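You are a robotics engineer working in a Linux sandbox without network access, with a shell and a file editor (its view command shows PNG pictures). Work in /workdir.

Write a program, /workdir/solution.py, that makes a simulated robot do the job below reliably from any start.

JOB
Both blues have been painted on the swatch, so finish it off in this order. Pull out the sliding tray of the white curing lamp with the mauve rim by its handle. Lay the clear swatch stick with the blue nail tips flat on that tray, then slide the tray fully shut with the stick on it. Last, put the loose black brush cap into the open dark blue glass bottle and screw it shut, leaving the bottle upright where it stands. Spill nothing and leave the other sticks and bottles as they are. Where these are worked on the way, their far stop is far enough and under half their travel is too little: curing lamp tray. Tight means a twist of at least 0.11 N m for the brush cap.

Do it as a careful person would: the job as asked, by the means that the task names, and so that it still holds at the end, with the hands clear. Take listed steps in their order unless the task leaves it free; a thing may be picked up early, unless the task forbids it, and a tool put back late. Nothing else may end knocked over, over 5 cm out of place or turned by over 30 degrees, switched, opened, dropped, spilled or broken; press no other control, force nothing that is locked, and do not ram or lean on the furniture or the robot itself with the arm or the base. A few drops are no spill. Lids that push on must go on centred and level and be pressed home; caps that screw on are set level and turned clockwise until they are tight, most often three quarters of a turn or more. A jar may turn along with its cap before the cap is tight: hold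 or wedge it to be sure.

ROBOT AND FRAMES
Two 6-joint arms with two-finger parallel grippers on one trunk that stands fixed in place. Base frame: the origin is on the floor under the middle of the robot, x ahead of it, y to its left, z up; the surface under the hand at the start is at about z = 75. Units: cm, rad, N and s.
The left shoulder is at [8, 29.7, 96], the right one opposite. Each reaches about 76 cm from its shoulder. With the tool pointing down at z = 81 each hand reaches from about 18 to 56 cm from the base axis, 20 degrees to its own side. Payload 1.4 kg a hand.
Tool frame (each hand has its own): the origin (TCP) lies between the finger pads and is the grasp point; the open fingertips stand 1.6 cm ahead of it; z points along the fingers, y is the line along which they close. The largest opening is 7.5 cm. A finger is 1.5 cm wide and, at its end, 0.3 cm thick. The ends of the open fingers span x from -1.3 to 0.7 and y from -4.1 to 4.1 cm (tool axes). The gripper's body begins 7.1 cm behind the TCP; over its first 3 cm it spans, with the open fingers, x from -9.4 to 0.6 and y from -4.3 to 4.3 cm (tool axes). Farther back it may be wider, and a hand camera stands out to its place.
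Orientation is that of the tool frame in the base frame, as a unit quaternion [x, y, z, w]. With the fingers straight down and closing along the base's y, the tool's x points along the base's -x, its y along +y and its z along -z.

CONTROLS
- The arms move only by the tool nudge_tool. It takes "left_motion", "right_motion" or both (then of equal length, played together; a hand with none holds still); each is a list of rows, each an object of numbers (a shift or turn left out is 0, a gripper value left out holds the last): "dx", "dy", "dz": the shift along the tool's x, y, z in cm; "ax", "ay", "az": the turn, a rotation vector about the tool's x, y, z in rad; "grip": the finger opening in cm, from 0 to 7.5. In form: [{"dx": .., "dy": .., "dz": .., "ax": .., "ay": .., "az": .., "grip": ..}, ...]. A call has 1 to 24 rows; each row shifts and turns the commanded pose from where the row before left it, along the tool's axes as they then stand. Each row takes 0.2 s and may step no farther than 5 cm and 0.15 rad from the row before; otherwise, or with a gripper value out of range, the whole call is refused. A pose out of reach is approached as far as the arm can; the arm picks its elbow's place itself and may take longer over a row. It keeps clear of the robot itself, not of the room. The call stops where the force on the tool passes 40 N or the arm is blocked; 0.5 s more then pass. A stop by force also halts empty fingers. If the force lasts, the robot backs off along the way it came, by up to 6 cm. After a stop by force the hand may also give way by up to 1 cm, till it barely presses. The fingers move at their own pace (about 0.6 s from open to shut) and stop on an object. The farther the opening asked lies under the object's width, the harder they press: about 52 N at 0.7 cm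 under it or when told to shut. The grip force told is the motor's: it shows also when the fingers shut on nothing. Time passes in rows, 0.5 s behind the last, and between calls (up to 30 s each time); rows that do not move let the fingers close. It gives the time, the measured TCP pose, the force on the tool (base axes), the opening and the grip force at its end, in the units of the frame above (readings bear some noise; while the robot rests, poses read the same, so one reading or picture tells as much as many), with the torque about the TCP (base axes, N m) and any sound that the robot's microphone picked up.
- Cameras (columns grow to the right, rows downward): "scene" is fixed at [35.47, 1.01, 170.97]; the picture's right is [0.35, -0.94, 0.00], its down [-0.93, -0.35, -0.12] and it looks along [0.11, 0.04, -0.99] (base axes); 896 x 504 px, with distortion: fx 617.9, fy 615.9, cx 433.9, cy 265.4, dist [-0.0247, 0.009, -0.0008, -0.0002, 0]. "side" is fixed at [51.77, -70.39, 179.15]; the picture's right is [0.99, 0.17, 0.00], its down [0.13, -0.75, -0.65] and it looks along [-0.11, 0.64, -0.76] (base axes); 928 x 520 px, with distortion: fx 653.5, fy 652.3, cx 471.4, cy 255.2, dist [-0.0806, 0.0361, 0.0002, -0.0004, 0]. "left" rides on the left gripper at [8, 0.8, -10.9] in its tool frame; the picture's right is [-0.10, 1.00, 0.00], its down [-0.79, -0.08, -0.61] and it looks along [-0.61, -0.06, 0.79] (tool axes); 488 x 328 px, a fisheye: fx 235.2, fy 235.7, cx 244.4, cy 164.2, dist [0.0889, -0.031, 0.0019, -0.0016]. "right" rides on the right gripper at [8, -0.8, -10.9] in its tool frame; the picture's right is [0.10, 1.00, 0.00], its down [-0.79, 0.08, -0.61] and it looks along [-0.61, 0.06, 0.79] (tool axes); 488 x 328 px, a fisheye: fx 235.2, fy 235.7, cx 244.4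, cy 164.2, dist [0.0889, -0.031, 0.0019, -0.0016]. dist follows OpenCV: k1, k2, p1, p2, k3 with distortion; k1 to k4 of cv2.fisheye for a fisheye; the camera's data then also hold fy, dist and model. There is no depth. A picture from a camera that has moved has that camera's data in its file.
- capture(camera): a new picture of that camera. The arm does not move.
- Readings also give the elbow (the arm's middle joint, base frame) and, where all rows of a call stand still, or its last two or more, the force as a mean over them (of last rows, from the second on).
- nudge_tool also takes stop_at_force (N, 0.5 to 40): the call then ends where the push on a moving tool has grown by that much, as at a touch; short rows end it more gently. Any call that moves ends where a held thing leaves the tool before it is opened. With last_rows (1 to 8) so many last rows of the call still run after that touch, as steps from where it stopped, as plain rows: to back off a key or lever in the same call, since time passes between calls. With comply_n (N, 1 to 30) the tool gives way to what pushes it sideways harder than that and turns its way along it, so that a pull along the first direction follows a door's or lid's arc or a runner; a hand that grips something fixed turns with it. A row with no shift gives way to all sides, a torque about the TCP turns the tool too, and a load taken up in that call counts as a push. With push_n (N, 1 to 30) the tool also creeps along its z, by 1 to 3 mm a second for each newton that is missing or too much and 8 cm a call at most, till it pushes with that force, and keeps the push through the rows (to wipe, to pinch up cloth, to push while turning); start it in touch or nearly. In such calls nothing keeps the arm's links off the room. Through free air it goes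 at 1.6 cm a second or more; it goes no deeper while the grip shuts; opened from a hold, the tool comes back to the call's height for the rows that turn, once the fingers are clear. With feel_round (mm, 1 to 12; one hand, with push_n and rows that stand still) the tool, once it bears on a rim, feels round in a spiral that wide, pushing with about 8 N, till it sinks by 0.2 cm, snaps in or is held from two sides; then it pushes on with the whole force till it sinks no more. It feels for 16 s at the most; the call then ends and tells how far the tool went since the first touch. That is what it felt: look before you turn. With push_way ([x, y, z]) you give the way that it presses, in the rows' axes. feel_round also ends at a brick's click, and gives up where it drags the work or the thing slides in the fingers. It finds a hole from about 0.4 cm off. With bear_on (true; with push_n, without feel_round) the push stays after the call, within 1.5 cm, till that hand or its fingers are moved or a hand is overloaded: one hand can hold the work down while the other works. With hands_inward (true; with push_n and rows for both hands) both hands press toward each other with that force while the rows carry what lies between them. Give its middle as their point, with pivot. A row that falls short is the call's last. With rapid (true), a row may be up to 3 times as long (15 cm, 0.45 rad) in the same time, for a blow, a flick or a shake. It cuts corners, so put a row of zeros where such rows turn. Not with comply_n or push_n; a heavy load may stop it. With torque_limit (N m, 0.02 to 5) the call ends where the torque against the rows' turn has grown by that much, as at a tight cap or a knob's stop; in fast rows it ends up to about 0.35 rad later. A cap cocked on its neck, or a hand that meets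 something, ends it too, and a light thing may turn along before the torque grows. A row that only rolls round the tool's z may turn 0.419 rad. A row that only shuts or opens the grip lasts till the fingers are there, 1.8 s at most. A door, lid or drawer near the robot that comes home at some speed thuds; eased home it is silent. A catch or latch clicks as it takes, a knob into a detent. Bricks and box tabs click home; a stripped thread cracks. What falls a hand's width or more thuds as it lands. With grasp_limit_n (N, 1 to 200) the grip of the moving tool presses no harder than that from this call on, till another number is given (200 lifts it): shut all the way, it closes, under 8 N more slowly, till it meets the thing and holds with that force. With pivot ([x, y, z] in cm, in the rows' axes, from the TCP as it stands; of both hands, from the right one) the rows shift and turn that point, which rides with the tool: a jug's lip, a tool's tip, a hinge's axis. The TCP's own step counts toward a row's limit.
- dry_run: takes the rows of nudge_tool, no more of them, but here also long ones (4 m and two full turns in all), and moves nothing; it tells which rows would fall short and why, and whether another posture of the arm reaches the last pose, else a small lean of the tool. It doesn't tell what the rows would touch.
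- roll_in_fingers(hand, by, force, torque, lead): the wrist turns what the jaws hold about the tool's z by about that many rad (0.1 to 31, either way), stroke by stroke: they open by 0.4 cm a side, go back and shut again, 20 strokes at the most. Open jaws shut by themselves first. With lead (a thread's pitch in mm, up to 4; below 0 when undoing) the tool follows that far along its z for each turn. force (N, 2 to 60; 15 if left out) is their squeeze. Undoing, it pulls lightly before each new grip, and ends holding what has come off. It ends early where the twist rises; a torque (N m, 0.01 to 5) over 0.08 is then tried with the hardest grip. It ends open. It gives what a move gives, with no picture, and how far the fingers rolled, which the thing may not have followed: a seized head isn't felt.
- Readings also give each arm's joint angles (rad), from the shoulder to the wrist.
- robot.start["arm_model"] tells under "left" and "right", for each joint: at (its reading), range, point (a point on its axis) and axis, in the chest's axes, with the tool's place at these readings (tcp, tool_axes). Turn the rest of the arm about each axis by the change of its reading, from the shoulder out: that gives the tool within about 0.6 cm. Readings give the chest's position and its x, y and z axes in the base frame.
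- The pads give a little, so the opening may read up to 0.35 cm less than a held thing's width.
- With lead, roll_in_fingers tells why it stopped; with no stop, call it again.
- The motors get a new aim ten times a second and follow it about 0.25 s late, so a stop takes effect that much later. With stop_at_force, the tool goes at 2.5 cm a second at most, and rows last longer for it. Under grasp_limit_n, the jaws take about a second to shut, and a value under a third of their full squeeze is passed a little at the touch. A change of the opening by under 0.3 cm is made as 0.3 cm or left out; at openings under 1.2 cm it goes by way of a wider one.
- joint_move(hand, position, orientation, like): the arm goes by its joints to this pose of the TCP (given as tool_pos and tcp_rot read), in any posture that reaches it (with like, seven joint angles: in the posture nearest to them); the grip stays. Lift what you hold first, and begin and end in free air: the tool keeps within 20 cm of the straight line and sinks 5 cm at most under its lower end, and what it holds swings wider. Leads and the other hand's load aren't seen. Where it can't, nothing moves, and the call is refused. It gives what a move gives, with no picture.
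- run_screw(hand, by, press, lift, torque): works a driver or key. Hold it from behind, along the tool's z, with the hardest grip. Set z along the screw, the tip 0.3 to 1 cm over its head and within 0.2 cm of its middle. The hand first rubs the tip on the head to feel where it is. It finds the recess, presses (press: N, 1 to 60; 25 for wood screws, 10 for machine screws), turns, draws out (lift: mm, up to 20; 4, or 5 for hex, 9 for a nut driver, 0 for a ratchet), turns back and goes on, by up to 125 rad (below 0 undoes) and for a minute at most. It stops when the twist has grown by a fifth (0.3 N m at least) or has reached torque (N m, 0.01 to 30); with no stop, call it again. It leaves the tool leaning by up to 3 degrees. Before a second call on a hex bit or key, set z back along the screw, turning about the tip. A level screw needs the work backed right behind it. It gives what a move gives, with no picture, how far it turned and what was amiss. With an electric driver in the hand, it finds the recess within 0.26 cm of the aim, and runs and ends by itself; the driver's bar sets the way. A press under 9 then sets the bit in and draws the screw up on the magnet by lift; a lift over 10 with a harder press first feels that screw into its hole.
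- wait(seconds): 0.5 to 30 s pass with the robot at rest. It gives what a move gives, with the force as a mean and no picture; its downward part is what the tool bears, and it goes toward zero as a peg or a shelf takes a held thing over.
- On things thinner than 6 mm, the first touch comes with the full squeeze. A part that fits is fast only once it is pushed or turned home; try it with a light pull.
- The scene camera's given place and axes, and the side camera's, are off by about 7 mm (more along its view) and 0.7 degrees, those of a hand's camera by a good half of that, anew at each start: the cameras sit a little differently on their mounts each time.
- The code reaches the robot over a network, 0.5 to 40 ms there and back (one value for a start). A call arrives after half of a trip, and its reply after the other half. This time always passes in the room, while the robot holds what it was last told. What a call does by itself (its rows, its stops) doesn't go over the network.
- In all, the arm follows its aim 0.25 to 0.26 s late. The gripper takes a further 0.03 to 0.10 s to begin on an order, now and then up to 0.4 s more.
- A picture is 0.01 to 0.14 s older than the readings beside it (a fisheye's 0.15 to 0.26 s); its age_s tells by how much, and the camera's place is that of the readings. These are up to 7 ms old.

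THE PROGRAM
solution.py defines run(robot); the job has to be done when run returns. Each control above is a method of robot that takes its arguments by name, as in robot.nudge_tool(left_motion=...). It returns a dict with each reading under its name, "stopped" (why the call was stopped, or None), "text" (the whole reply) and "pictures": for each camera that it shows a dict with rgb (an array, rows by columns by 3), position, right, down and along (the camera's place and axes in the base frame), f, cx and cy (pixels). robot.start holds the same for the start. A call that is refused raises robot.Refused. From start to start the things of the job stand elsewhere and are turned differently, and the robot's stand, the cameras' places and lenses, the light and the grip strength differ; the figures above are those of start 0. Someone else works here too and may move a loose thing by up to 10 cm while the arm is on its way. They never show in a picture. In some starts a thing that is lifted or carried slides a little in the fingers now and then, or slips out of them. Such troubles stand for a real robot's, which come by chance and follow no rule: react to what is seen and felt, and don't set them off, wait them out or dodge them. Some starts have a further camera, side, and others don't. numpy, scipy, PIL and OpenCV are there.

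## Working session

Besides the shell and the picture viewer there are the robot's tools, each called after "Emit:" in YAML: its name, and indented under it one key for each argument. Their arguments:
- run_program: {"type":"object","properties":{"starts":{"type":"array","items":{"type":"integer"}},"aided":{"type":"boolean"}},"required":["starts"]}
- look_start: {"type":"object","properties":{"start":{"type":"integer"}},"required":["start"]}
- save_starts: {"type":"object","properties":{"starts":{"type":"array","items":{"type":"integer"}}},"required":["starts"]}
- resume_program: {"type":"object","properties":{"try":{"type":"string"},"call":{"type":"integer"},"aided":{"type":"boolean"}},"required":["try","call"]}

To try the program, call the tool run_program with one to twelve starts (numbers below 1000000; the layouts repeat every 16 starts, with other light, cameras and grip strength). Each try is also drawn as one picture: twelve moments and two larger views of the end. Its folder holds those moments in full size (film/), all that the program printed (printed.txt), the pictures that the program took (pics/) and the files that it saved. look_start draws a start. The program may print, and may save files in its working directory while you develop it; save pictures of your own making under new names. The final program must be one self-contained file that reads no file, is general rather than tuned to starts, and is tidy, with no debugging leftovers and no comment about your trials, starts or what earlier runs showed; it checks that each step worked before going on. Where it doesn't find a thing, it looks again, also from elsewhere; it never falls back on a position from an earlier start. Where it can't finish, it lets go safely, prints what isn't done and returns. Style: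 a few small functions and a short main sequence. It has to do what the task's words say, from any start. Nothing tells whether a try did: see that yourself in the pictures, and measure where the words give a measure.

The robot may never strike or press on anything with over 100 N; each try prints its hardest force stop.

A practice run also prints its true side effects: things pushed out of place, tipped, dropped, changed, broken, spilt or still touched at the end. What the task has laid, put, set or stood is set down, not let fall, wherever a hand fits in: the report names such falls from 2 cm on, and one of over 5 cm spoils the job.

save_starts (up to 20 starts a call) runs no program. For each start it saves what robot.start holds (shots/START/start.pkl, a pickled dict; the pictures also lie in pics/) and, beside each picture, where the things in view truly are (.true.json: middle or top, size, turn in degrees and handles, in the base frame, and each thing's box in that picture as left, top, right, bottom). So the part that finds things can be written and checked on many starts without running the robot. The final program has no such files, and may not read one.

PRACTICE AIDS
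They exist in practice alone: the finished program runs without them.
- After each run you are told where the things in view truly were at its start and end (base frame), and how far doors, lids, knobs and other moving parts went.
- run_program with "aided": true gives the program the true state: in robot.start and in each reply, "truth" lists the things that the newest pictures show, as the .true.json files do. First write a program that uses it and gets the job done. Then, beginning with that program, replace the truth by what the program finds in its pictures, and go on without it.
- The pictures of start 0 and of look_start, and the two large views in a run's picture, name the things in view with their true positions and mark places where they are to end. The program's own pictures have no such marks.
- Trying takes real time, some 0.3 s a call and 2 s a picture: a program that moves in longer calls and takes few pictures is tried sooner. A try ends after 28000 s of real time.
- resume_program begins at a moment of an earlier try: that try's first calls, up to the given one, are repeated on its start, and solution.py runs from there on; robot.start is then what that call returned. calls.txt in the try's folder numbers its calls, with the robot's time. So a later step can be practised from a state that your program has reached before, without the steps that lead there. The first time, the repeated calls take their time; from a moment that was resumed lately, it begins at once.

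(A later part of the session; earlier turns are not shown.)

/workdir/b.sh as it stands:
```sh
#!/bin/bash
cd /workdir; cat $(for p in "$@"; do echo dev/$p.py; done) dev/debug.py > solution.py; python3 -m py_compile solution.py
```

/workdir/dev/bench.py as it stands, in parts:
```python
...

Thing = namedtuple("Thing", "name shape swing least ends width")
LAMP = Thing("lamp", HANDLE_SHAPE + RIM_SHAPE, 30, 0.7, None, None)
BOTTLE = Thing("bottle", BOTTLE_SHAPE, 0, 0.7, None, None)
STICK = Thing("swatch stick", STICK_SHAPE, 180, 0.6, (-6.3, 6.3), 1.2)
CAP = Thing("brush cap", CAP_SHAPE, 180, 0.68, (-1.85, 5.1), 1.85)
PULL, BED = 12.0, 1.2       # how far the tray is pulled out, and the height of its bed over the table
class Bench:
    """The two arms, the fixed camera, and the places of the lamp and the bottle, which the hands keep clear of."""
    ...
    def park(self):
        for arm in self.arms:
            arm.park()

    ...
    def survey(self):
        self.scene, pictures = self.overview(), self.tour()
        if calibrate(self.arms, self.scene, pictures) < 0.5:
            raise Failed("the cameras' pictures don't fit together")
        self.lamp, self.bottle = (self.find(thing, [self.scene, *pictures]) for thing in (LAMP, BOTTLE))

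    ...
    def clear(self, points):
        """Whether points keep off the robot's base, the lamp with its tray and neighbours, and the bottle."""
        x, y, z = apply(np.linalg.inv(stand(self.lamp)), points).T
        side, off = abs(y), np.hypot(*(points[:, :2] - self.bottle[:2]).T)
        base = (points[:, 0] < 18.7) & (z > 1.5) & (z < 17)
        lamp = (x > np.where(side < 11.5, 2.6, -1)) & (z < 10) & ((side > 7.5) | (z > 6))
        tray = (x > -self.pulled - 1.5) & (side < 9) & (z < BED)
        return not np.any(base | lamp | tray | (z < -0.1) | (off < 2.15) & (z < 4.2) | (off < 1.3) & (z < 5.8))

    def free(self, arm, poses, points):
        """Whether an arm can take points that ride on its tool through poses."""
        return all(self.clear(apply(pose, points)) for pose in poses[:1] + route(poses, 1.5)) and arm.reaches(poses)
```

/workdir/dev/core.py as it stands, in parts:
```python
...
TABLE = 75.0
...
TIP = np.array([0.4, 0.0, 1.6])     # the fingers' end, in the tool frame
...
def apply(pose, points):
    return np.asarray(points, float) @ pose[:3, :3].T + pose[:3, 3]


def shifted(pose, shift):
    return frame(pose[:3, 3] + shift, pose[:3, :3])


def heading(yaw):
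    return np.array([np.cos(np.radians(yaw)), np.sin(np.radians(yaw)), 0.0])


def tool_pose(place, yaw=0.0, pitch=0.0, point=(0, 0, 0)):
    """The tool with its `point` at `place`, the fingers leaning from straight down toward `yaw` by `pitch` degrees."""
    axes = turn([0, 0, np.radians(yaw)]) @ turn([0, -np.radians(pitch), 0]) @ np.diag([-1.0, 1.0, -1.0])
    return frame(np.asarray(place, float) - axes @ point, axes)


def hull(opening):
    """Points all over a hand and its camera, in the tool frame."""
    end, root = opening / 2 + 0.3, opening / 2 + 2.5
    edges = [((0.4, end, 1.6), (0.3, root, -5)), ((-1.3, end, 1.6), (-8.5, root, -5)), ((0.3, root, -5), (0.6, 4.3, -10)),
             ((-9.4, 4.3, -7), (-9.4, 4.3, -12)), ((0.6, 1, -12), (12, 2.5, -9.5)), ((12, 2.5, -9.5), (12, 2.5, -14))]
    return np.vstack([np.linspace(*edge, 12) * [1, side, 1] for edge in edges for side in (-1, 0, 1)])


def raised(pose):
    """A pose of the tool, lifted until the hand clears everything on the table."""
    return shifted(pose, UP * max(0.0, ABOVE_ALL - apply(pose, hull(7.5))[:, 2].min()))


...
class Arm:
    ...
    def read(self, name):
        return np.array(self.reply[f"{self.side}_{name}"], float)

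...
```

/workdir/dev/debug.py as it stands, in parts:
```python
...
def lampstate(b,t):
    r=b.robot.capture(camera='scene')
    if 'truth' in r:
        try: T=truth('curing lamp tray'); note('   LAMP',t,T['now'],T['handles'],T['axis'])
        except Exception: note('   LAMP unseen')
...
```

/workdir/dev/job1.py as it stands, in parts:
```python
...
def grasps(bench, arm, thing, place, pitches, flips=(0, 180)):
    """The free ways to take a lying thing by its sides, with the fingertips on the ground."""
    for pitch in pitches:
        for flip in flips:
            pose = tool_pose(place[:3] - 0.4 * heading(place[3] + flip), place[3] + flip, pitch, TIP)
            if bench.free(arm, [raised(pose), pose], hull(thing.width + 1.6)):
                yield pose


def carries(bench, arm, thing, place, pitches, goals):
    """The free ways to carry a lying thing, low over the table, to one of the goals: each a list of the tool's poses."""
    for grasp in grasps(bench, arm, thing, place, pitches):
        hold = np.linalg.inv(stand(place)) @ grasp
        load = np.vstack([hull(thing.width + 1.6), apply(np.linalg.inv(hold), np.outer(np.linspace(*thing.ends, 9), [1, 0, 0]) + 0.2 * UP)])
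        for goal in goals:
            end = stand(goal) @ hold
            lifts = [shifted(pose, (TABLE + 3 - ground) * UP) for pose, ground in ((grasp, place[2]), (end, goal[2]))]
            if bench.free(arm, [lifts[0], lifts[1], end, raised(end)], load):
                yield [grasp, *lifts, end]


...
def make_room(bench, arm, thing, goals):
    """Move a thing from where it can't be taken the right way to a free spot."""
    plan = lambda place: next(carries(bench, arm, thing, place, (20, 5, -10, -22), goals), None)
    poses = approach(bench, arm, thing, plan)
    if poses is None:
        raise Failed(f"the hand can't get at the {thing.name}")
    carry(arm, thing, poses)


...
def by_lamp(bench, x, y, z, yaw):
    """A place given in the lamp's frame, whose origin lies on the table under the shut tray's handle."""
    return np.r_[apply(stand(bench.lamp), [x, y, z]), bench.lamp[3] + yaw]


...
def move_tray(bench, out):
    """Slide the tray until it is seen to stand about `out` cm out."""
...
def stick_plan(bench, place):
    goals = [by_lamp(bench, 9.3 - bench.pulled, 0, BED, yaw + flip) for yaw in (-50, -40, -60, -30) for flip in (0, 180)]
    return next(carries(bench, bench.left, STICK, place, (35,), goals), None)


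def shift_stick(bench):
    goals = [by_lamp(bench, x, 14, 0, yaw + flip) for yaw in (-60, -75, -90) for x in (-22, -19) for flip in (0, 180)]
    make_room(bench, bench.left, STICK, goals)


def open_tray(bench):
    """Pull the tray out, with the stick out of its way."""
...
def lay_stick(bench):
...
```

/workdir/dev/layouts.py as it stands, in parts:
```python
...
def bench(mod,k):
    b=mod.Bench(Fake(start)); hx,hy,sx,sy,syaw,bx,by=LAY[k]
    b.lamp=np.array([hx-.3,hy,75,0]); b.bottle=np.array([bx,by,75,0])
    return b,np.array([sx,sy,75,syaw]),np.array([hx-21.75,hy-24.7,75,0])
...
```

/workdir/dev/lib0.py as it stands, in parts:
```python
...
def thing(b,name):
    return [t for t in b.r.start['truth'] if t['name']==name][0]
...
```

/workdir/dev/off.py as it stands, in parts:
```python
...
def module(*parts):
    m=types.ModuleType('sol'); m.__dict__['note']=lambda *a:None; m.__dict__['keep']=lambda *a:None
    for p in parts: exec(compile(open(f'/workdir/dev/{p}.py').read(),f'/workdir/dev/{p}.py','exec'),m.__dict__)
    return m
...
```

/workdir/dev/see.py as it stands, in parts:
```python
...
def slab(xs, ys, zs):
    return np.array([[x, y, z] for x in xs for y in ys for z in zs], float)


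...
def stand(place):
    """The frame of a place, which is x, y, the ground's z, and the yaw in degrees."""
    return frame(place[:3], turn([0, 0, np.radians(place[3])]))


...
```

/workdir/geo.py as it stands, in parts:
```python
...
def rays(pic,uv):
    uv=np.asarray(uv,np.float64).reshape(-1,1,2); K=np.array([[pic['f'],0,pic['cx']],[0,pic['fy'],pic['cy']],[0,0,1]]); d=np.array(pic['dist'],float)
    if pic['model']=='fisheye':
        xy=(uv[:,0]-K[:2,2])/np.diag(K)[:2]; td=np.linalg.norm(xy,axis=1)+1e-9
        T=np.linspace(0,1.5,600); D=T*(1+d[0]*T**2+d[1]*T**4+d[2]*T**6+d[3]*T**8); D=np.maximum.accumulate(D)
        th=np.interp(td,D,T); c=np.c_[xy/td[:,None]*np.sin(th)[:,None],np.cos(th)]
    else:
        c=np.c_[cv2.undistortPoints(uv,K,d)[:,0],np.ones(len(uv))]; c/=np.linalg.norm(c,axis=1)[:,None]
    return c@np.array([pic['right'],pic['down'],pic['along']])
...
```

```bash
cd /workdir; python3 - <<'E'
s=open('dev/core.py').read()
s=s.replace("((-1.3, end, 1.6), (-8.5, root, -5))","((-0.7, end, 1.6), (-8.7, root, -5))")
open('dev/core.py','w').write(s)
s=open('dev/job1.py').read()
a=s.index('    for pitch in pitches:'); b=s.index('def carries')
s=s[:a]+'''    for along, pitch, flip in product(thing.grips, pitches, flips):
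        corner = TIP if pitch >= 0 else TIP - [1.1, 0, 0]
        pose = tool_pose(place[:3] + along * heading(place[3]), place[3] + flip, pitch, corner)
        pose = shifted(pose, -0.4 * np.sign(pitch) * heading(place[3] + flip))
        if bench.free(arm, [raised(pose), pose], hull(thing.width + 1.6)):
            yield pose


'''+s[b:]
s=s.replace("(20, 5, -10, -22)","(20, 5, -5, -15, -25)").replace("goals = [by_lamp(bench, x, 14, 0, yaw + flip) for yaw in (-60, -75, -90) for x in (-22, -19) for flip in (0, 180)]","goals = [np.array([x, bench.lamp[1] + 14, TABLE, yaw + flip]) for x, yaw, flip in product((36, 32), (-70, -90), (0, 180))]")
open('dev/job1.py','w').write(s)
s=open('dev/bench.py').read()
s=s.replace('ends width")','ends width grips", defaults=[None] * 3)').replace(", None, None)",")").replace("(-6.3, 6.3), 1.2)","(-6.3, 6.3), 1.2, (0, 2, -2))").replace("(-1.85, 5.1), 1.85)","(-1.85, 5.1), 1.85, (0,))").replace("(side < 9)","(side < 8.3)")
open('dev/bench.py','w').write(s)
s=open('dev/core.py').read()
s=s.replace('namedtuple\n','namedtuple\nfrom itertools import product\n',1)
open('dev/core.py','w').write(s)
E
cat > /tmp/v.py <<'E'
from dev.layouts import *
mod=module('core','calib','see','bench','job1'); globals().update({k:v for k,v in mod.__dict__.items() if k[0]!='_'})
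for k in range(16):
    b,stick,cap=bench(mod,k); b.pulled=12; t0=time.time(); L=b.left
    out=[k,'free' if b.clear(apply(stand(stick),slab(np.linspace(-6.3,6.3,9),(-1,1),(.2,)))) else 'INWAY']
    p=stick_plan(b,stick); out.append(p and (yp(p[0]),yp(p[-1])))
    if out[1]=='INWAY': b.pulled=0
    goals = [np.array([x, b.lamp[1] + 14, TABLE, yaw + flip]) for x, yaw, flip in product((36, 32), (-70, -90), (0, 180))]
    p=next(carries(b,L,STICK,stick,(20,5,-5,-15,-25),goals),None); out.append(p and (yp(p[0]),yp(p[-1]),p[-1][:2,3]))
    b.pulled=12; out.append([stick_plan(b,g) is not None for g in goals[::2]])
    print(*out,'%.1fs'%(time.time()-t0))
E
python3 /tmp/v.py 2>&1 | sed 's/np.float64//g'
cat > dev/e7.py <<'E'

def run(robot):
    b=Bench(robot); b.survey()
    open_tray(b); lampstate(b,'opened')
    lay_stick(b)
    move_tray(b,0); b.park(); lampstate(b,'end')
E
./b.sh core calib see bench job1 e7
```

```text
0 INWAY ('29/35', '-50/35') ('29/20', '-70/20', array([35.8 , 29.04])) [True, True, True, True] 0.2s
1 free ('-102/35', '-50/35') ('-102/20', '-70/20', array([35.8 , 19.04])) [True, True, True, True] 0.1s
2 free None ('15/-5', '-70/-5', array([35.95, 23.65])) [True, True, True, True] 0.2s
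3 free ('-42/35', '-50/35') ('-42/20', '-70/20', array([35.8 , 29.04])) [True, True, True, True] 0.1s
4 free None ('-31/5', '-70/5', array([35.95, 23.63])) [True, True, True, True] 0.2s
5 free ('-87/35', '-50/35') ('-87/20', '-70/20', array([35.8 , 19.04])) [True, True, True, True] 0.2s
6 free ('13/35', '-60/35') ('13/20', '-70/20', array([35.8 , 29.04])) [True, True, True, True] 0.2s
7 free ('-88/35', '-50/35') ('-88/20', '-70/20', array([35.8 , 24.04])) [True, True, True, True] 0.1s
8 free None ('-41/-15', '-70/-15', array([36.73, 21.49])) [True, True, True, True] 0.2s
9 free None None [True, True, True, True] 0.1s
10 INWAY ('-5/35', '-50/35') ('-5/20', '-70/20', array([35.8 , 19.04])) [True, True, True, True] 0.1s
11 INWAY ('16/35', '-50/35') ('16/20', '-70/20', array([35.8 , 19.04])) [True, True, True, True] 0.1s
12 INWAY ('-76/35', '-50/35') ('-76/20', '-70/20', array([35.8 , 24.04])) [True, True, True, True] 0.2s
13 INWAY ('-59/35', '-50/35') ('-59/20', '-70/20', array([35.8 , 24.04])) [True, True, True, True] 0.2s
14 free None ('-55/-5', '-70/-5', array([35.95, 23.65])) [True, True, True, True] 0.1s
15 INWAY ('-28/35', '-50/35') ('-28/20', '-70/20', array([35.8 , 24.04])) [True, True, True, True] 0.2s
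```

```bash
cd /workdir; sed -i 's/(z > 1.5) \& (z < 17)/(z > 6) \& (z < 17)/' dev/bench.py; python3 /tmp/v.py 2>&1 | sed 's/np.float64//g' | sed -n '9,10p'; ./b.sh core calib see bench job1 e7
```

```text
8 free None ('-41/-15', '-70/-15', array([36.73, 21.49])) [True, True, True, True] 0.1s
9 free None ('34/-25', '-70/-25', array([36.84, 21.21])) [True, True, True, True] 0.1s
```

Emit:
run_program:
  starts: [0,9]
  aided: true

```text
start 0: the program ran to its end; ended at 206 s after 104 calls; force stops 0; side effects: none; picture: runs/015_start0/film.png
truly, at the start (base frame, cm): curing lamp tray middle [70.7, 14.5, 76.2], slid to 0.0 (shut 0.0, open 12.5); blue swatch stick middle [45.8, 19.4, 75.2], turned -151.0 degrees; curing lamp bed top [72.0, 14.5, 76.2], turned -90.0 degrees; blue polish bottle middle [46.3, 1.4, 77.6], turned -166.0 degrees; brush cap middle [41.7, -10.2, 75.9], turned -90.0 degrees; practice tip stick middle [51.3, 40.3, 75.2], turned -90.0 degrees; practice tip stick middle [54.4, 40.2, 75.2], turned -92.0 degrees; practice tip stick middle [57.5, 39.0, 75.2], turned -89.0 degrees; thirty second button middle [67.5, 18.1, 84.3], slid to -0.0 (shut 0.0, open 0.2); sixty second button middle [67.5, 14.5, 84.3], slid to -0.0 (shut 0.0, open 0.2); dryer fan middle [67.6, 37.5, 83.2], turned to -0.0 degrees (shut 0.0, open 360.0); ninety-nine second button middle [67.5, 10.9, 84.3], slid to -0.0 (shut 0.0, open 0.2); yellow swatch stick middle [59.5, -2.4, 75.3], turned 179.0 degrees; nail dryer middle [68.0, 37.5, 79.9], turned -90.0 degrees; brush cap middle [57.8, -22.4, 76.0], turned -47.0 degrees; green swatch stick middle [58.1, -26.3, 75.3], turned -177.0 degrees
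truly, at the end (base frame, cm): curing lamp tray middle [70.7, 14.5, 76.2], slid to 0.0 (shut 0.0, open 12.5); blue swatch stick middle [45.8, 19.4, 75.2], turned -151.0 degrees; curing lamp bed top [72.0, 14.5, 76.2], turned -90.0 degrees; blue polish bottle middle [46.3, 1.4, 77.6], turned -166.0 degrees; practice tip stick middle [51.3, 40.3, 75.2], turned -90.0 degrees; practice tip stick middle [54.4, 40.2, 75.2], turned -92.0 degrees; purple swatch stick middle [57.6, -43.5, 75.3], turned -178.0 degrees; lint-free wipe middle [55.6, -51.6, 75.0], its own corners [[52.2, -48.7, 75.0], [52.8, -54.9, 75.0], [59.0, -54.5, 75.0], [58.4, -48.3, 75.0]], 100% lying open; pink swatch stick middle [57.8, -37.2, 75.3], turned -179.0 degrees; orange swatch stick middle [58.2, -40.3, 75.3], turned 178.0 degrees; practice tip stick middle [57.5, 39.0, 75.2], turned -89.0 degrees; lint-free wipe middle [53.9, -59.1, 75.0], its own corners [[51.1, -55.6, 75.0], [50.5, -61.8, 75.1], [56.7, -62.6, 75.0], [57.3, -56.4, 75.1]], 100% lying open; brush cap middle [57.8, -22.4, 76.0], turned -47.0 degrees; green swatch stick middle [58.1, -26.3, 75.3], turned -177.0 degrees; brush cap middle [41.7, -10.2, 75.9], turned -90.0 degrees; dryer fan middle [67.6, 37.5, 83.2], turned to -0.0 degrees (shut 0.0, open 360.0)
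truly, parts that move: curing lamp tray slides from 0 (shut) to 125 (open) mm: 0 at the start, 0 to 0 on the way, 0 at the end; thirty second button slides from 0 (shut) to 2 (open) mm: -0 at the start, -0 to -0 on the way, -0 at the end; sixty second button slides from 0 (shut) to 2 (open) mm: -0 at the start, -0 to -0 on the way, -0 at the end; dryer fan turns from 0 (shut) to 360 (open) degrees: -0 at the start, -0 to -0 on the way, -0 at the end; ninety-nine second button slides from 0 (shut) to 2 (open) mm: -0 at the start, -0 to -0 on the way, -0 at the end; dryer switch turns from -12 (shut) to 12 (open) degrees: -12 at the start, -12 to -12 on the way, -12 at the end
Traceback (most recent call last):
  File "solution.py", line 835, in run
    try: _run(_spy)
         ~~~~^^^^^^
  File "solution.py", line 793, in run
    b=Bench(robot); b.survey()
                    ~~~~~~~~^^
  File "solution.py", line 571, in survey
    self.lamp, self.bottle = (self.find(thing, [self.scene, *pictures]) for thing in (LAMP, BOTTLE))
    ^^^^^^^^^^^^^^^^^^^^^^
  File "solution.py", line 571, in <genexpr>
    self.lamp, self.bottle = (self.find(thing, [self.scene, *pictures]) for thing in (LAMP, BOTTLE))
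                              ~~~~~~~~~^^^^^^^^^^^^^^^^^^^^^^^^^^^^^^^^
  File "solution.py", line 581, in find
    raise Failed(f"the {thing.name} can't be found")
<run_path>.Failed: the lamp can't be found

start 9: the program ran to its end; ended at 205 s after 134 calls; force stops 0; side effects: cure lamp was pushed out of place; picture: runs/015_start9/film.png
truly, at the start (base frame, cm): curing lamp tray middle [65.7, 9.5, 76.2], slid to 0.0 (shut 0.0, open 12.5); blue swatch stick middle [23.9, 11.5, 75.2], turned 34.0 degrees; blue polish bottle middle [35.9, -10.5, 77.6], turned -10.0 degrees; brush cap middle [36.7, -15.2, 75.9], turned -90.0 degrees; yellow swatch stick middle [54.5, -7.4, 75.3], turned 179.0 degrees; practice tip stick middle [46.3, 35.3, 75.2], turned -90.0 degrees; thirty second button middle [62.5, 13.1, 84.3], slid to -0.0 (shut 0.0, open 0.2); sixty second button middle [62.5, 9.5, 84.3], slid to -0.0 (shut 0.0, open 0.2); practice tip stick middle [49.4, 35.2, 75.2], turned -92.0 degrees; ninety-nine second button middle [62.5, 5.9, 84.3], slid to -0.0 (shut 0.0, open 0.2); brush cap middle [52.8, -27.4, 76.0], turned -47.0 degrees; practice tip stick middle [52.5, 34.0, 75.2], turned -89.0 degrees; green swatch stick middle [53.1, -31.3, 75.3], turned -177.0 degrees; dryer fan middle [62.6, 32.5, 83.2], turned to -0.0 degrees (shut 0.0, open 360.0); nail dryer middle [63.0, 32.5, 79.9], turned -90.0 degrees; blue gel bottle middle [60.4, -28.9, 77.7], turned -4.0 degrees
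truly, at the end (base frame, cm): curing lamp tray middle [54.0, 9.8, 76.2], slid to 4.17 (shut 0.0, open 12.5); blue swatch stick middle [23.9, 11.5, 75.2], turned 34.0 degrees; curing lamp bed top [55.3, 9.8, 76.2], turned -90.0 degrees; blue polish bottle middle [35.9, -10.5, 77.6], turned -10.0 degrees; sixty second button middle [55.0, 9.8, 84.3], slid to -0.0 (shut 0.0, open 0.2); thirty second button middle [55.0, 13.4, 84.3], slid to -0.0 (shut 0.0, open 0.2); ninety-nine second button middle [54.9, 6.2, 84.3], slid to -0.0 (shut 0.0, open 0.2); gel curing lamp middle [60.5, 9.8, 79.6], turned -90.0 degrees; yellow swatch stick middle [54.5, -7.4, 75.3], turned 179.0 degrees; practice tip stick middle [46.3, 35.3, 75.2], turned -90.0 degrees; practice tip stick middle [52.5, 34.0, 75.2], turned -89.0 degrees; practice tip stick middle [49.4, 35.2, 75.2], turned -92.0 degrees; dryer fan middle [62.6, 32.5, 83.2], turned to -0.0 degrees (shut 0.0, open 360.0); brush cap middle [36.7, -15.2, 75.9], turned -90.0 degrees; dryer switch middle [67.4, 26.7, 76.8], turned to -12.0 degrees (shut -12.0, open 12.0); nail dryer middle [63.0, 32.5, 79.9], turned -90.0 degrees
truly, parts that move: curing lamp tray slides from 0 (shut) to 125 (open) mm: 0 at the start, 0 to 41.7 on the way, 41.7 at the end; thirty second button slides from 0 (shut) to 2 (open) mm: -0 at the start, -0 to -0 on the way, -0 at the end; sixty second button slides from 0 (shut) to 2 (open) mm: -0 at the start, -0 to -0 on the way, -0 at the end; ninety-nine second button slides from 0 (shut) to 2 (open) mm: -0 at the start, -0 to -0 on the way, -0 at the end; dryer fan turns from 0 (shut) to 360 (open) degrees: -0 at the start, -0 to -0 on the way, -0 at the end; dryer switch turns from -12 (shut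) to 12 (open) degrees: -12 at the start, -12 to -12 on the way, -12 at the end
Traceback (most recent call last):
  File "solution.py", line 835, in run
    try: _run(_spy)
         ~~~~^^^^^^
  File "solution.py", line 794, in run
    open_tray(b); lampstate(b,'opened')
    ~~~~~~~~~^^^
  File "solution.py", line 778, in open_tray
    move_tray(bench, PULL)
    ~~~~~~~~~^^^^^^^^^^^^^
  File "solution.py", line 751, in move_tray
    handle = measure_tray(bench)
  File "solution.py", line 710, in measure_tray
    raise Failed("the tray's handle can't be found")
<run_path>.Failed: the tray's handle can't be found
```

```bash
cd /workdir; grep -v 'calib\|glide' runs/015*/notes.txt | cut -d: -f2- | cut -c1-150
```

```text
52 find lamp 0.5723052620887756 [62.96 14.82 75.   -9.5 ]
59 find lamp 0.4843820035457611 [61.18 32.68 75.    9.5 ]
104 find lamp 0.5755224823951721 [ 62.71  15.11  75.   -14.5 ]
52 find lamp 0.7377017140388489 [56.96 10.71 75.    0.5 ]
52 find bottle 0.9410107135772705 [35.54 -9.63 75.    0.  ]
52 find swatch stick 0 None
59 find swatch stick 0.8460246324539185 [23.38 12.38 75.   34.  ]
64 tray 0.7543854117393494 [56.42 10.58 75.    0.  ] 0.6997538208961487 [56.55 10.58 75.    0.  ]
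79 handle 6.49
89 hold [ 0.1  -0.01 -0.11] [-0.8 -0.2  1.3]
104    LAMP most 3.44 [[46.5, 10.0, 76.5]] [-1.0, 0.01, 0.0]
112    LAMP all 4.13 [[45.2, 9.9, 76.5]] [-1.0, 0.01, 0.0]
124 tray 0.6425070762634277 [49.38 15.17 75.   17.  ] 0.2301536351442337 [41.36 13.84 75.   17.  ]
124 tray 0.6425070762634277 [49.38 15.17 75.   17.  ] 0.32912158966064453 [46.52 11.63 75.   17.  ]
124 tray 0.6425070762634277 [49.38 15.17 75.   17.  ] 0.3454308807849884 [44.96 10.96 75.   17.  ]
124 tray 0.6425070762634277 [49.38 15.17 75.   17.  ] 0.4139082133769989 [44.87 10.29 75.   17.  ]
124 tray 0.6425070762634277 [49.38 15.17 75.   17.  ] 0.2301536351442337 [41.36 13.84 75.   17.  ]
129 tray 0.0 [ 49.38   3.54  75.   -19.5 ] 0.21782726049423218 [ 41.49   8.34  75.   -19.5 ]
129 tray 0.0 [ 49.38   3.54  75.   -19.5 ] 0.13637834787368774 [ 46.59   7.08  75.   -19.5 ]
129 tray 0.0 [ 49.38   3.54  75.   -19.5 ] 0.24139070510864258 [ 44.13   8.42  75.   -19.5 ]
129 tray 0.0 [ 49.38   3.54  75.   -19.5 ] 0.26849818229675293 [ 44.58   9.75  75.   -19.5 ]
129 tray 0.0 [ 49.38   3.54  75.   -19.5 ] 0.21782726049423218 [ 41.49   8.34  75.   -19.5 ]
134 tray 0.5848768949508667 [49.38 16.22 75.   -1.  ] 1.559778085144292e-17 [35.48 17.75 75.   -1.  ]
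134 tray 0.5848768949508667 [49.38 16.22 75.   -1.  ] 0.33751335740089417 [46.92 15.47 75.   -1.  ]
134 tray 0.5848768949508667 [49.38 16.22 75.   -1.  ] 0.5883720517158508 [44.8  12.75 75.   -1.  ]
134 tray 0.5848768949508667 [49.38 16.22 75.   -1.  ] 0.32994571328163147 [42.63 14.66 75.   -1.  ]
134 tray 0.5848768949508667 [49.38 16.22 75.   -1.  ] 1.559778085144292e-17 [35.48 17.75 75.   -1.  ]
```

```bash
cd /workdir && cat b.sh && cat dev/core.py
```

```text
#!/bin/bash
cd /workdir; cat $(for p in "$@"; do echo dev/$p.py; done) dev/debug.py > solution.py; python3 -m py_compile solution.py
"""Cure a swatch stick in the lamp's tray, then screw the brush cap onto its bottle."""
from collections import namedtuple
from itertools import product

import cv2
import numpy as np
from scipy.optimize import least_squares
from scipy.spatial.transform import Rotation

TABLE = 75.0
ABOVE_ALL = 86.5        # nothing on the table stands this high
UP = np.array([0.0, 0.0, 1.0])
TIP = np.array([0.4, 0.0, 1.6])     # the fingers' end, in the tool frame


class Failed(Exception):
    """A step can't be finished."""


# ---------------------------------------------------------------- geometry

def turn(vector):
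    return Rotation.from_rotvec(vector).as_matrix()


def turn_of(matrix):
    return Rotation.from_matrix(matrix).as_rotvec()


def frame(place, axes=np.eye(3)):
    pose = np.eye(4)
    pose[:3, :3], pose[:3, 3] = axes, place
    return pose


def apply(pose, points):
    return np.asarray(points, float) @ pose[:3, :3].T + pose[:3, 3]


def shifted(pose, shift):
    return frame(pose[:3, 3] + shift, pose[:3, :3])


def heading(yaw):
    return np.array([np.cos(np.radians(yaw)), np.sin(np.radians(yaw)), 0.0])


def tool_pose(place, yaw=0.0, pitch=0.0, point=(0, 0, 0)):
    """The tool with its `point` at `place`, the fingers leaning from straight down toward `yaw` by `pitch` degrees."""
    axes = turn([0, 0, np.radians(yaw)]) @ turn([0, -np.radians(pitch), 0]) @ np.diag([-1.0, 1.0, -1.0])
    return frame(np.asarray(place, float) - axes @ point, axes)


def hull(opening):
    """Points all over a hand and its camera, in the tool frame."""
    end, root = opening / 2 + 0.3, opening / 2 + 2.5
    edges = [((0.4, end, 1.6), (0.3, root, -5)), ((-0.7, end, 1.6), (-8.7, root, -5)), ((0.3, root, -5), (0.6, 4.3, -10)),
             ((-9.4, 4.3, -7), (-9.4, 4.3, -12)), ((0.6, 1, -12), (12, 2.5, -9.5)), ((12, 2.5, -9.5), (12, 2.5, -14))]
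    return np.vstack([np.linspace(*edge, 12) * [1, side, 1] for edge in edges for side in (-1, 0, 1)])


def raised(pose):
    """A pose of the tool, lifted until the hand clears everything on the table."""
    return shifted(pose, UP * max(0.0, ABOVE_ALL - apply(pose, hull(7.5))[:, 2].min()))


def gap(a, b):
    """The shift and the turn, in base axes, that lead from pose a to pose b."""
    return b[:3, 3] - a[:3, 3], turn_of(b[:3, :3] @ a[:3, :3].T)


def route(poses, step=2.5):
    return [pose for a, b in zip(poses, poses[1:]) for pose in line(a, b, step)]


def line(a, b, step=2.5):
    shift, spin = gap(a, b)
    count = int(max(np.linalg.norm(shift) / step, np.linalg.norm(spin) / 0.12)) + 1
    return [frame(a[:3, 3] + shift * t, turn(spin * t) @ a[:3, :3]) for t in np.arange(1, count + 1) / count]


# ---------------------------------------------------------------- cameras

class Picture:
    """A picture with its lens. `pose` is the best known place of the camera."""

    def __init__(self, data):
        self.rgb = data["rgb"]
        self.pose = self.told = frame(data["position"], np.array([data["right"], data["down"], data["along"]]).T)
        self.focal = np.array([data["f"], data.get("fy", data["f"])])
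        self.middle = np.array([data["cx"], data["cy"]])
        self.fisheye = data.get("model") == "fisheye"
        self.dist = np.array(data.get("dist", [0.0] * 5), float)
        self.clear = np.ones(self.rgb.shape[:2], np.float32)

    def bend(self, angle):
        return angle * np.polyval([*self.dist[3::-1], 1.0], angle ** 2)

    def project(self, points):
        x, y, z = np.moveaxis((np.asarray(points) - self.pose[:3, 3]) @ self.pose[:3, :3], -1, 0)
        if self.fisheye:
            radius = np.hypot(x, y) + 1e-9
            scale = self.bend(np.minimum(np.arctan2(radius, z), 1.4)) / radius
            return np.stack([x * scale, y * scale], -1) * self.focal + self.middle
        k1, k2, p1, p2, k3 = self.dist
        x, y = (np.clip(v / np.maximum(z, 1e-3), -1.2, 1.2) for v in (x, y))
        square = x * x + y * y
        scale = 1 + square * (k1 + square * (k2 + square * k3)) + 2 * (p1 * y + p2 * x)
        return np.stack([x * scale + p2 * square, y * scale + p1 * square], -1) * self.focal + self.middle

    def rays(self, pixels):
        """Where pixels of a hand camera look, in the camera's axes."""
        flat = (pixels - self.middle) / self.focal
        radius = np.linalg.norm(flat, axis=-1, keepdims=True) + 1e-9
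        angles = np.linspace(0, 1.4, 500)
        angle = np.interp(radius, self.bend(angles), angles)
        return np.concatenate([flat / radius * np.sin(angle), np.cos(angle)], -1)

    def hit(self, rays, height):
        ways = rays @ self.pose[:3, :3].T
        return self.pose[:3, 3] + ways * (height - self.pose[2, 3]) / np.minimum(ways[..., 2:], -0.02)

    def sample(self, image, points):
        """The values of an image of this camera at a 2-d array of points in the room; 0 outside it."""
        return cv2.remap(image, self.project(points).astype(np.float32), None, cv2.INTER_LINEAR)


# ---------------------------------------------------------------- arms

class Arm:
    """One arm. Its poses are true poses: the readings, corrected by what the calibration found."""

    JOINTS = [0, 1, 3, 4, 5, 6]
    FRICTION = np.radians([0.2, 0.8, 0.48, 0.35, 0.38, 0.3])    # how far each joint trails its command
    PLAY = np.radians([0.12, 0.09, 0.08, 0, 0, 0.04])           # how far each link trails its motor
    SAG = np.array([0, 1.4, 0.0, 9.5, 3.0, 0]) * 1e-4           # rad for each cm of the hand's lever
    SPREAD = np.r_[0.005, 0.009, 0.006, [0.06] * 3, 0.2, 0.35, 0.12, 0.35, 0.35, 0.6, [0.006] * 3]    # of the errors in assume()

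    def __init__(self, robot, side):
        self.robot, self.side, self.reply = robot, side, robot.start
        model = robot.start["arm_model"][side]
        chest = frame(robot.start["chest position"], np.array(robot.start["chest axes"]).T)
        self.zero, limits, points, axes = (np.array(model[key])[self.JOINTS] for key in ("at", "range", "point", "axis"))
        self.low, self.high = limits[:, 0] + [0.06, 0.06, 0.37, 0.06, 0.06, 0.06], limits[:, 1] - 0.06
        self.points, self.axes = apply(chest, points), axes @ chest[:3, :3].T
        self.axes /= np.linalg.norm(self.axes, axis=1, keepdims=True)
        self.tool = chest @ frame(model["tcp"], turn(turn_of(np.array(model["tool_axes"]).T)))
        picture = Picture(robot.start["pictures"][side])
        self.mount, self.clear = np.linalg.inv(self.told_pose()) @ picture.told, picture.clear
        self.assume(np.zeros(15))
        self.way = np.zeros(6)          # the way that each joint last went, from -1 to 1
        self.aim = self.command = self.angles()

    def assume(self, errors):
        """Take on joint offsets, the tool's miss in the first posture, and the camera's shift and turn on its mount."""
        self.offsets, miss, shift, spin = np.split(errors, [6, 9, 12])
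        self.shift = miss + self.tool[:3, 3] - self.chain(self.zero + self.slack(self.zero))[0][:3, 3]
        self.camera = self.mount @ frame(shift, turn(spin))

    def read(self, name):
        return np.array(self.reply[f"{self.side}_{name}"], float)

    def angles(self):
        """The joint angles, refined by the tool's pose, which is told more finely."""
        angles = self.read("joint angles")[self.JOINTS]
        for _ in range(2):
            angles = angles + self.step(angles, self.told_pose(), 30)[0]
        return angles

    def told_pose(self):
        return frame(self.read("tool_pos"), Rotation.from_quat(self.read("tcp_rot")).as_matrix())

    def chain(self, angles):
        """The tool's pose by the arm's model, and a point on each joint's axis with that axis."""
        pose, points, axes = np.eye(4), np.zeros((6, 3)), np.zeros((6, 3))
        for i, spin in enumerate(turn(self.axes * (angles - self.zero)[:, None])):
            points[i], axes[i] = apply(pose, self.points[i]), pose[:3, :3] @ self.axes[i]
            pose = pose @ frame(self.points[i] - spin @ self.points[i], spin)
        return pose @ self.tool, points, axes

    def slack(self, angles):
        pose, points, axes = self.chain(angles)
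        lever = apply(pose, [-4, 0, -10]) - points
        return self.offsets + self.SAG * (lever[:, 0] * axes[:, 1] - lever[:, 1] * axes[:, 0])

    def true_pose(self, angles, way=0.0):
        return shifted(self.chain(angles + self.slack(angles) - self.PLAY * way)[0], self.shift)

    def pose(self):
        return self.true_pose(self.angles(), self.way)

    def step(self, angles, pose, damping):
        """A change of the model's joint angles toward a pose, and how far that pose is."""
        now, points, axes = self.chain(angles)
        weight = np.array([1, 1, 1, 20, 20, 20.0])
        miss = np.concatenate(gap(now, pose)) * weight
        slope = np.hstack([np.cross(axes, now[:3, 3] - points), axes]) * weight
        return np.linalg.solve(slope @ slope.T + damping * np.eye(6), slope @ miss), np.linalg.norm(miss)

    def solve(self, pose, near):
        """The joint angles next to `near` that give a pose, or None."""
        angles = np.array(near)
        for _ in range(25):
            step, miss = self.step(angles + self.slack(angles), shifted(pose, -self.shift), 0.3)
            if miss < 0.01:
                return angles
            moved = np.clip(angles + step / max(1.0, np.abs(step).max() / 0.6), self.low, self.high)
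            if np.abs(moved - angles).max() < 2e-5:
                break
            angles = moved
        return None

    def posture(self, pose):
        """The joint angles that give a pose with the elbow up, or None."""
        toward = pose[:3, 3] - 22 * pose[:3, 2] - self.points[0]
        swing = np.arctan2(toward[1], toward[0])
        roll = (np.arctan2(pose[1, 1], pose[0, 1]) - np.pi / 2 - swing + np.pi) % (2 * np.pi) - np.pi
        return self.solve(pose, [swing * self.axes[0, 2], 0.7, 1.4, 0.8, 1.57, np.clip(roll * self.axes[5, 2], -1.9, 1.9)])

    def trace(self, poses, near):
        """The joint angles along a path, or None where the arm can't follow it."""
        path = []
        for pose in poses:
            angles = self.solve(pose, near)
            if angles is None or np.abs(angles - near).max() > 0.5:
                return None
            path.append(near := angles)
        return path

    def reaches(self, poses):
        """Whether the arm can go through poses with room to spare in every joint."""
        start = self.posture(poses[0])
        path = None if start is None else self.trace(route(poses), start)
        return bool(path) and np.all((path > self.low + 0.08) & (path < self.high - 0.08)) and np.min(path, axis=0)[2] > 0.65

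    def rows(self, commands):
        rows, last = [], self.chain(self.command)[0]
        for command in commands:
            for pose in line(last, self.chain(command)[0], 4.5):
                step = np.linalg.inv(last) @ pose
                rows.append(dict(zip(("dx", "dy", "dz", "ax", "ay", "az"), np.r_[step[:3, 3], turn_of(step[:3, :3])].tolist())))
                last = pose
        return rows

    def nudge(self, rows, **options):
        """Play rows. True if nothing stopped them."""
        for first in range(0, len(rows), 24):
            self.reply = self.robot.nudge_tool(**{f"{self.side}_motion": rows[first:first + 24]}, **options)
            if self.reply["stopped"]:
                self.aim = self.command = self.angles()
                return False
        return True

    def follow(self, path, **options):
        """Move through joint angles, each joint's command leading by its friction. True if nothing stopped it."""
        commands, command = [], self.command
        for angles in path:
            way = np.clip(self.way + (angles - self.aim) / 0.003, -1, 1)
            command = command + angles - self.aim + self.FRICTION * (way - self.way)
            commands.append(command)
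            self.aim, self.way = angles, way
        rows, self.command = self.rows(commands), command
        return self.nudge(rows, **options)

    def move(self, pose, step=2.5, **options):
        """Go straight to a pose. True if nothing stopped it."""
        path = self.trace(line(self.true_pose(self.aim), pose, step), self.aim)
        if path is None:
            raise Failed(f"the {self.side} arm can't reach there")
        return self.follow(path, **options)

    def swing(self, angles):
        """Go to joint angles, all joints together."""
        count = int(np.abs(angles - self.aim).max() / 0.07) + 1
        return self.follow(list(np.linspace(self.aim, angles, count + 1)[1:]))

    def rise(self):
        self.move(raised(self.true_pose(self.aim)))

    def travel(self, pose):
        """Go to a pose in free air, over everything on the table."""
        angles = self.posture(raised(pose))
        if angles is None:
            raise Failed(f"the {self.side} arm can't reach there")
        self.rise()
        if not (self.swing(angles) and self.move(pose)):
            raise Failed(f"the {self.side} arm met something on its way")

    def park(self):
        self.travel(tool_pose([28, 42 * np.sign(self.points[0, 1]), 100]))

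    def settle(self, tolerance=0.08):
        """In free air, shake the joints' friction loose until the tool stands at its aim."""
        for _ in range(7):
            if np.linalg.norm(gap(self.pose(), self.true_pose(self.aim))[0] * [1, 1, 0.7]) < tolerance:
                break
            command = self.command + 0.8 * (self.aim - self.angles()) - 0.5 * self.FRICTION * self.way
            rows = self.rows([command + 1.5 * self.FRICTION * swing for swing in (1, -0.8, 0.6, -0.4, 0.2, 0)])
            self.command, self.way = command, np.zeros(6)
            self.nudge(rows)

    def glide(self, pose, step=0.5, lag=0.9):
        """Go to a pose in short steps, making up each step's miss in the next. False if the tool is held back by `lag`."""
        for stop in line(self.true_pose(self.aim), pose, step):
            self.aim = self.aim + 0.7 * (self.angles() - self.aim)
            moved = self.move(stop)
            note('   glide', gap(self.true_pose(self.aim), self.pose())[0] * 10, self.read('force'))
            if not moved or np.linalg.norm(gap(self.pose(), stop)[0]) > lag:
                return False
        return True

    def press(self, force, **options):
        """Bear straight down on what lies under the hand."""
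        self.nudge([{"dz": 0.0}] * 2, push_n=force, push_way=(-self.pose()[2, :3]).tolist(), **options)
        self.aim = self.command = self.angles()

    def grip(self, opening, force=200):
        self.nudge([{"grip": opening}], grasp_limit_n=force)
        return float(self.read("opening"))

    def look(self):
        self.reply = self.robot.wait(seconds=0.7)
        picture = Picture(self.robot.capture(camera=self.side)["pictures"][self.side])
        picture.arm, picture.angles, picture.way = self, self.angles(), self.way
        picture.pose, picture.clear = self.pose() @ self.camera, self.clear
        return picture
```

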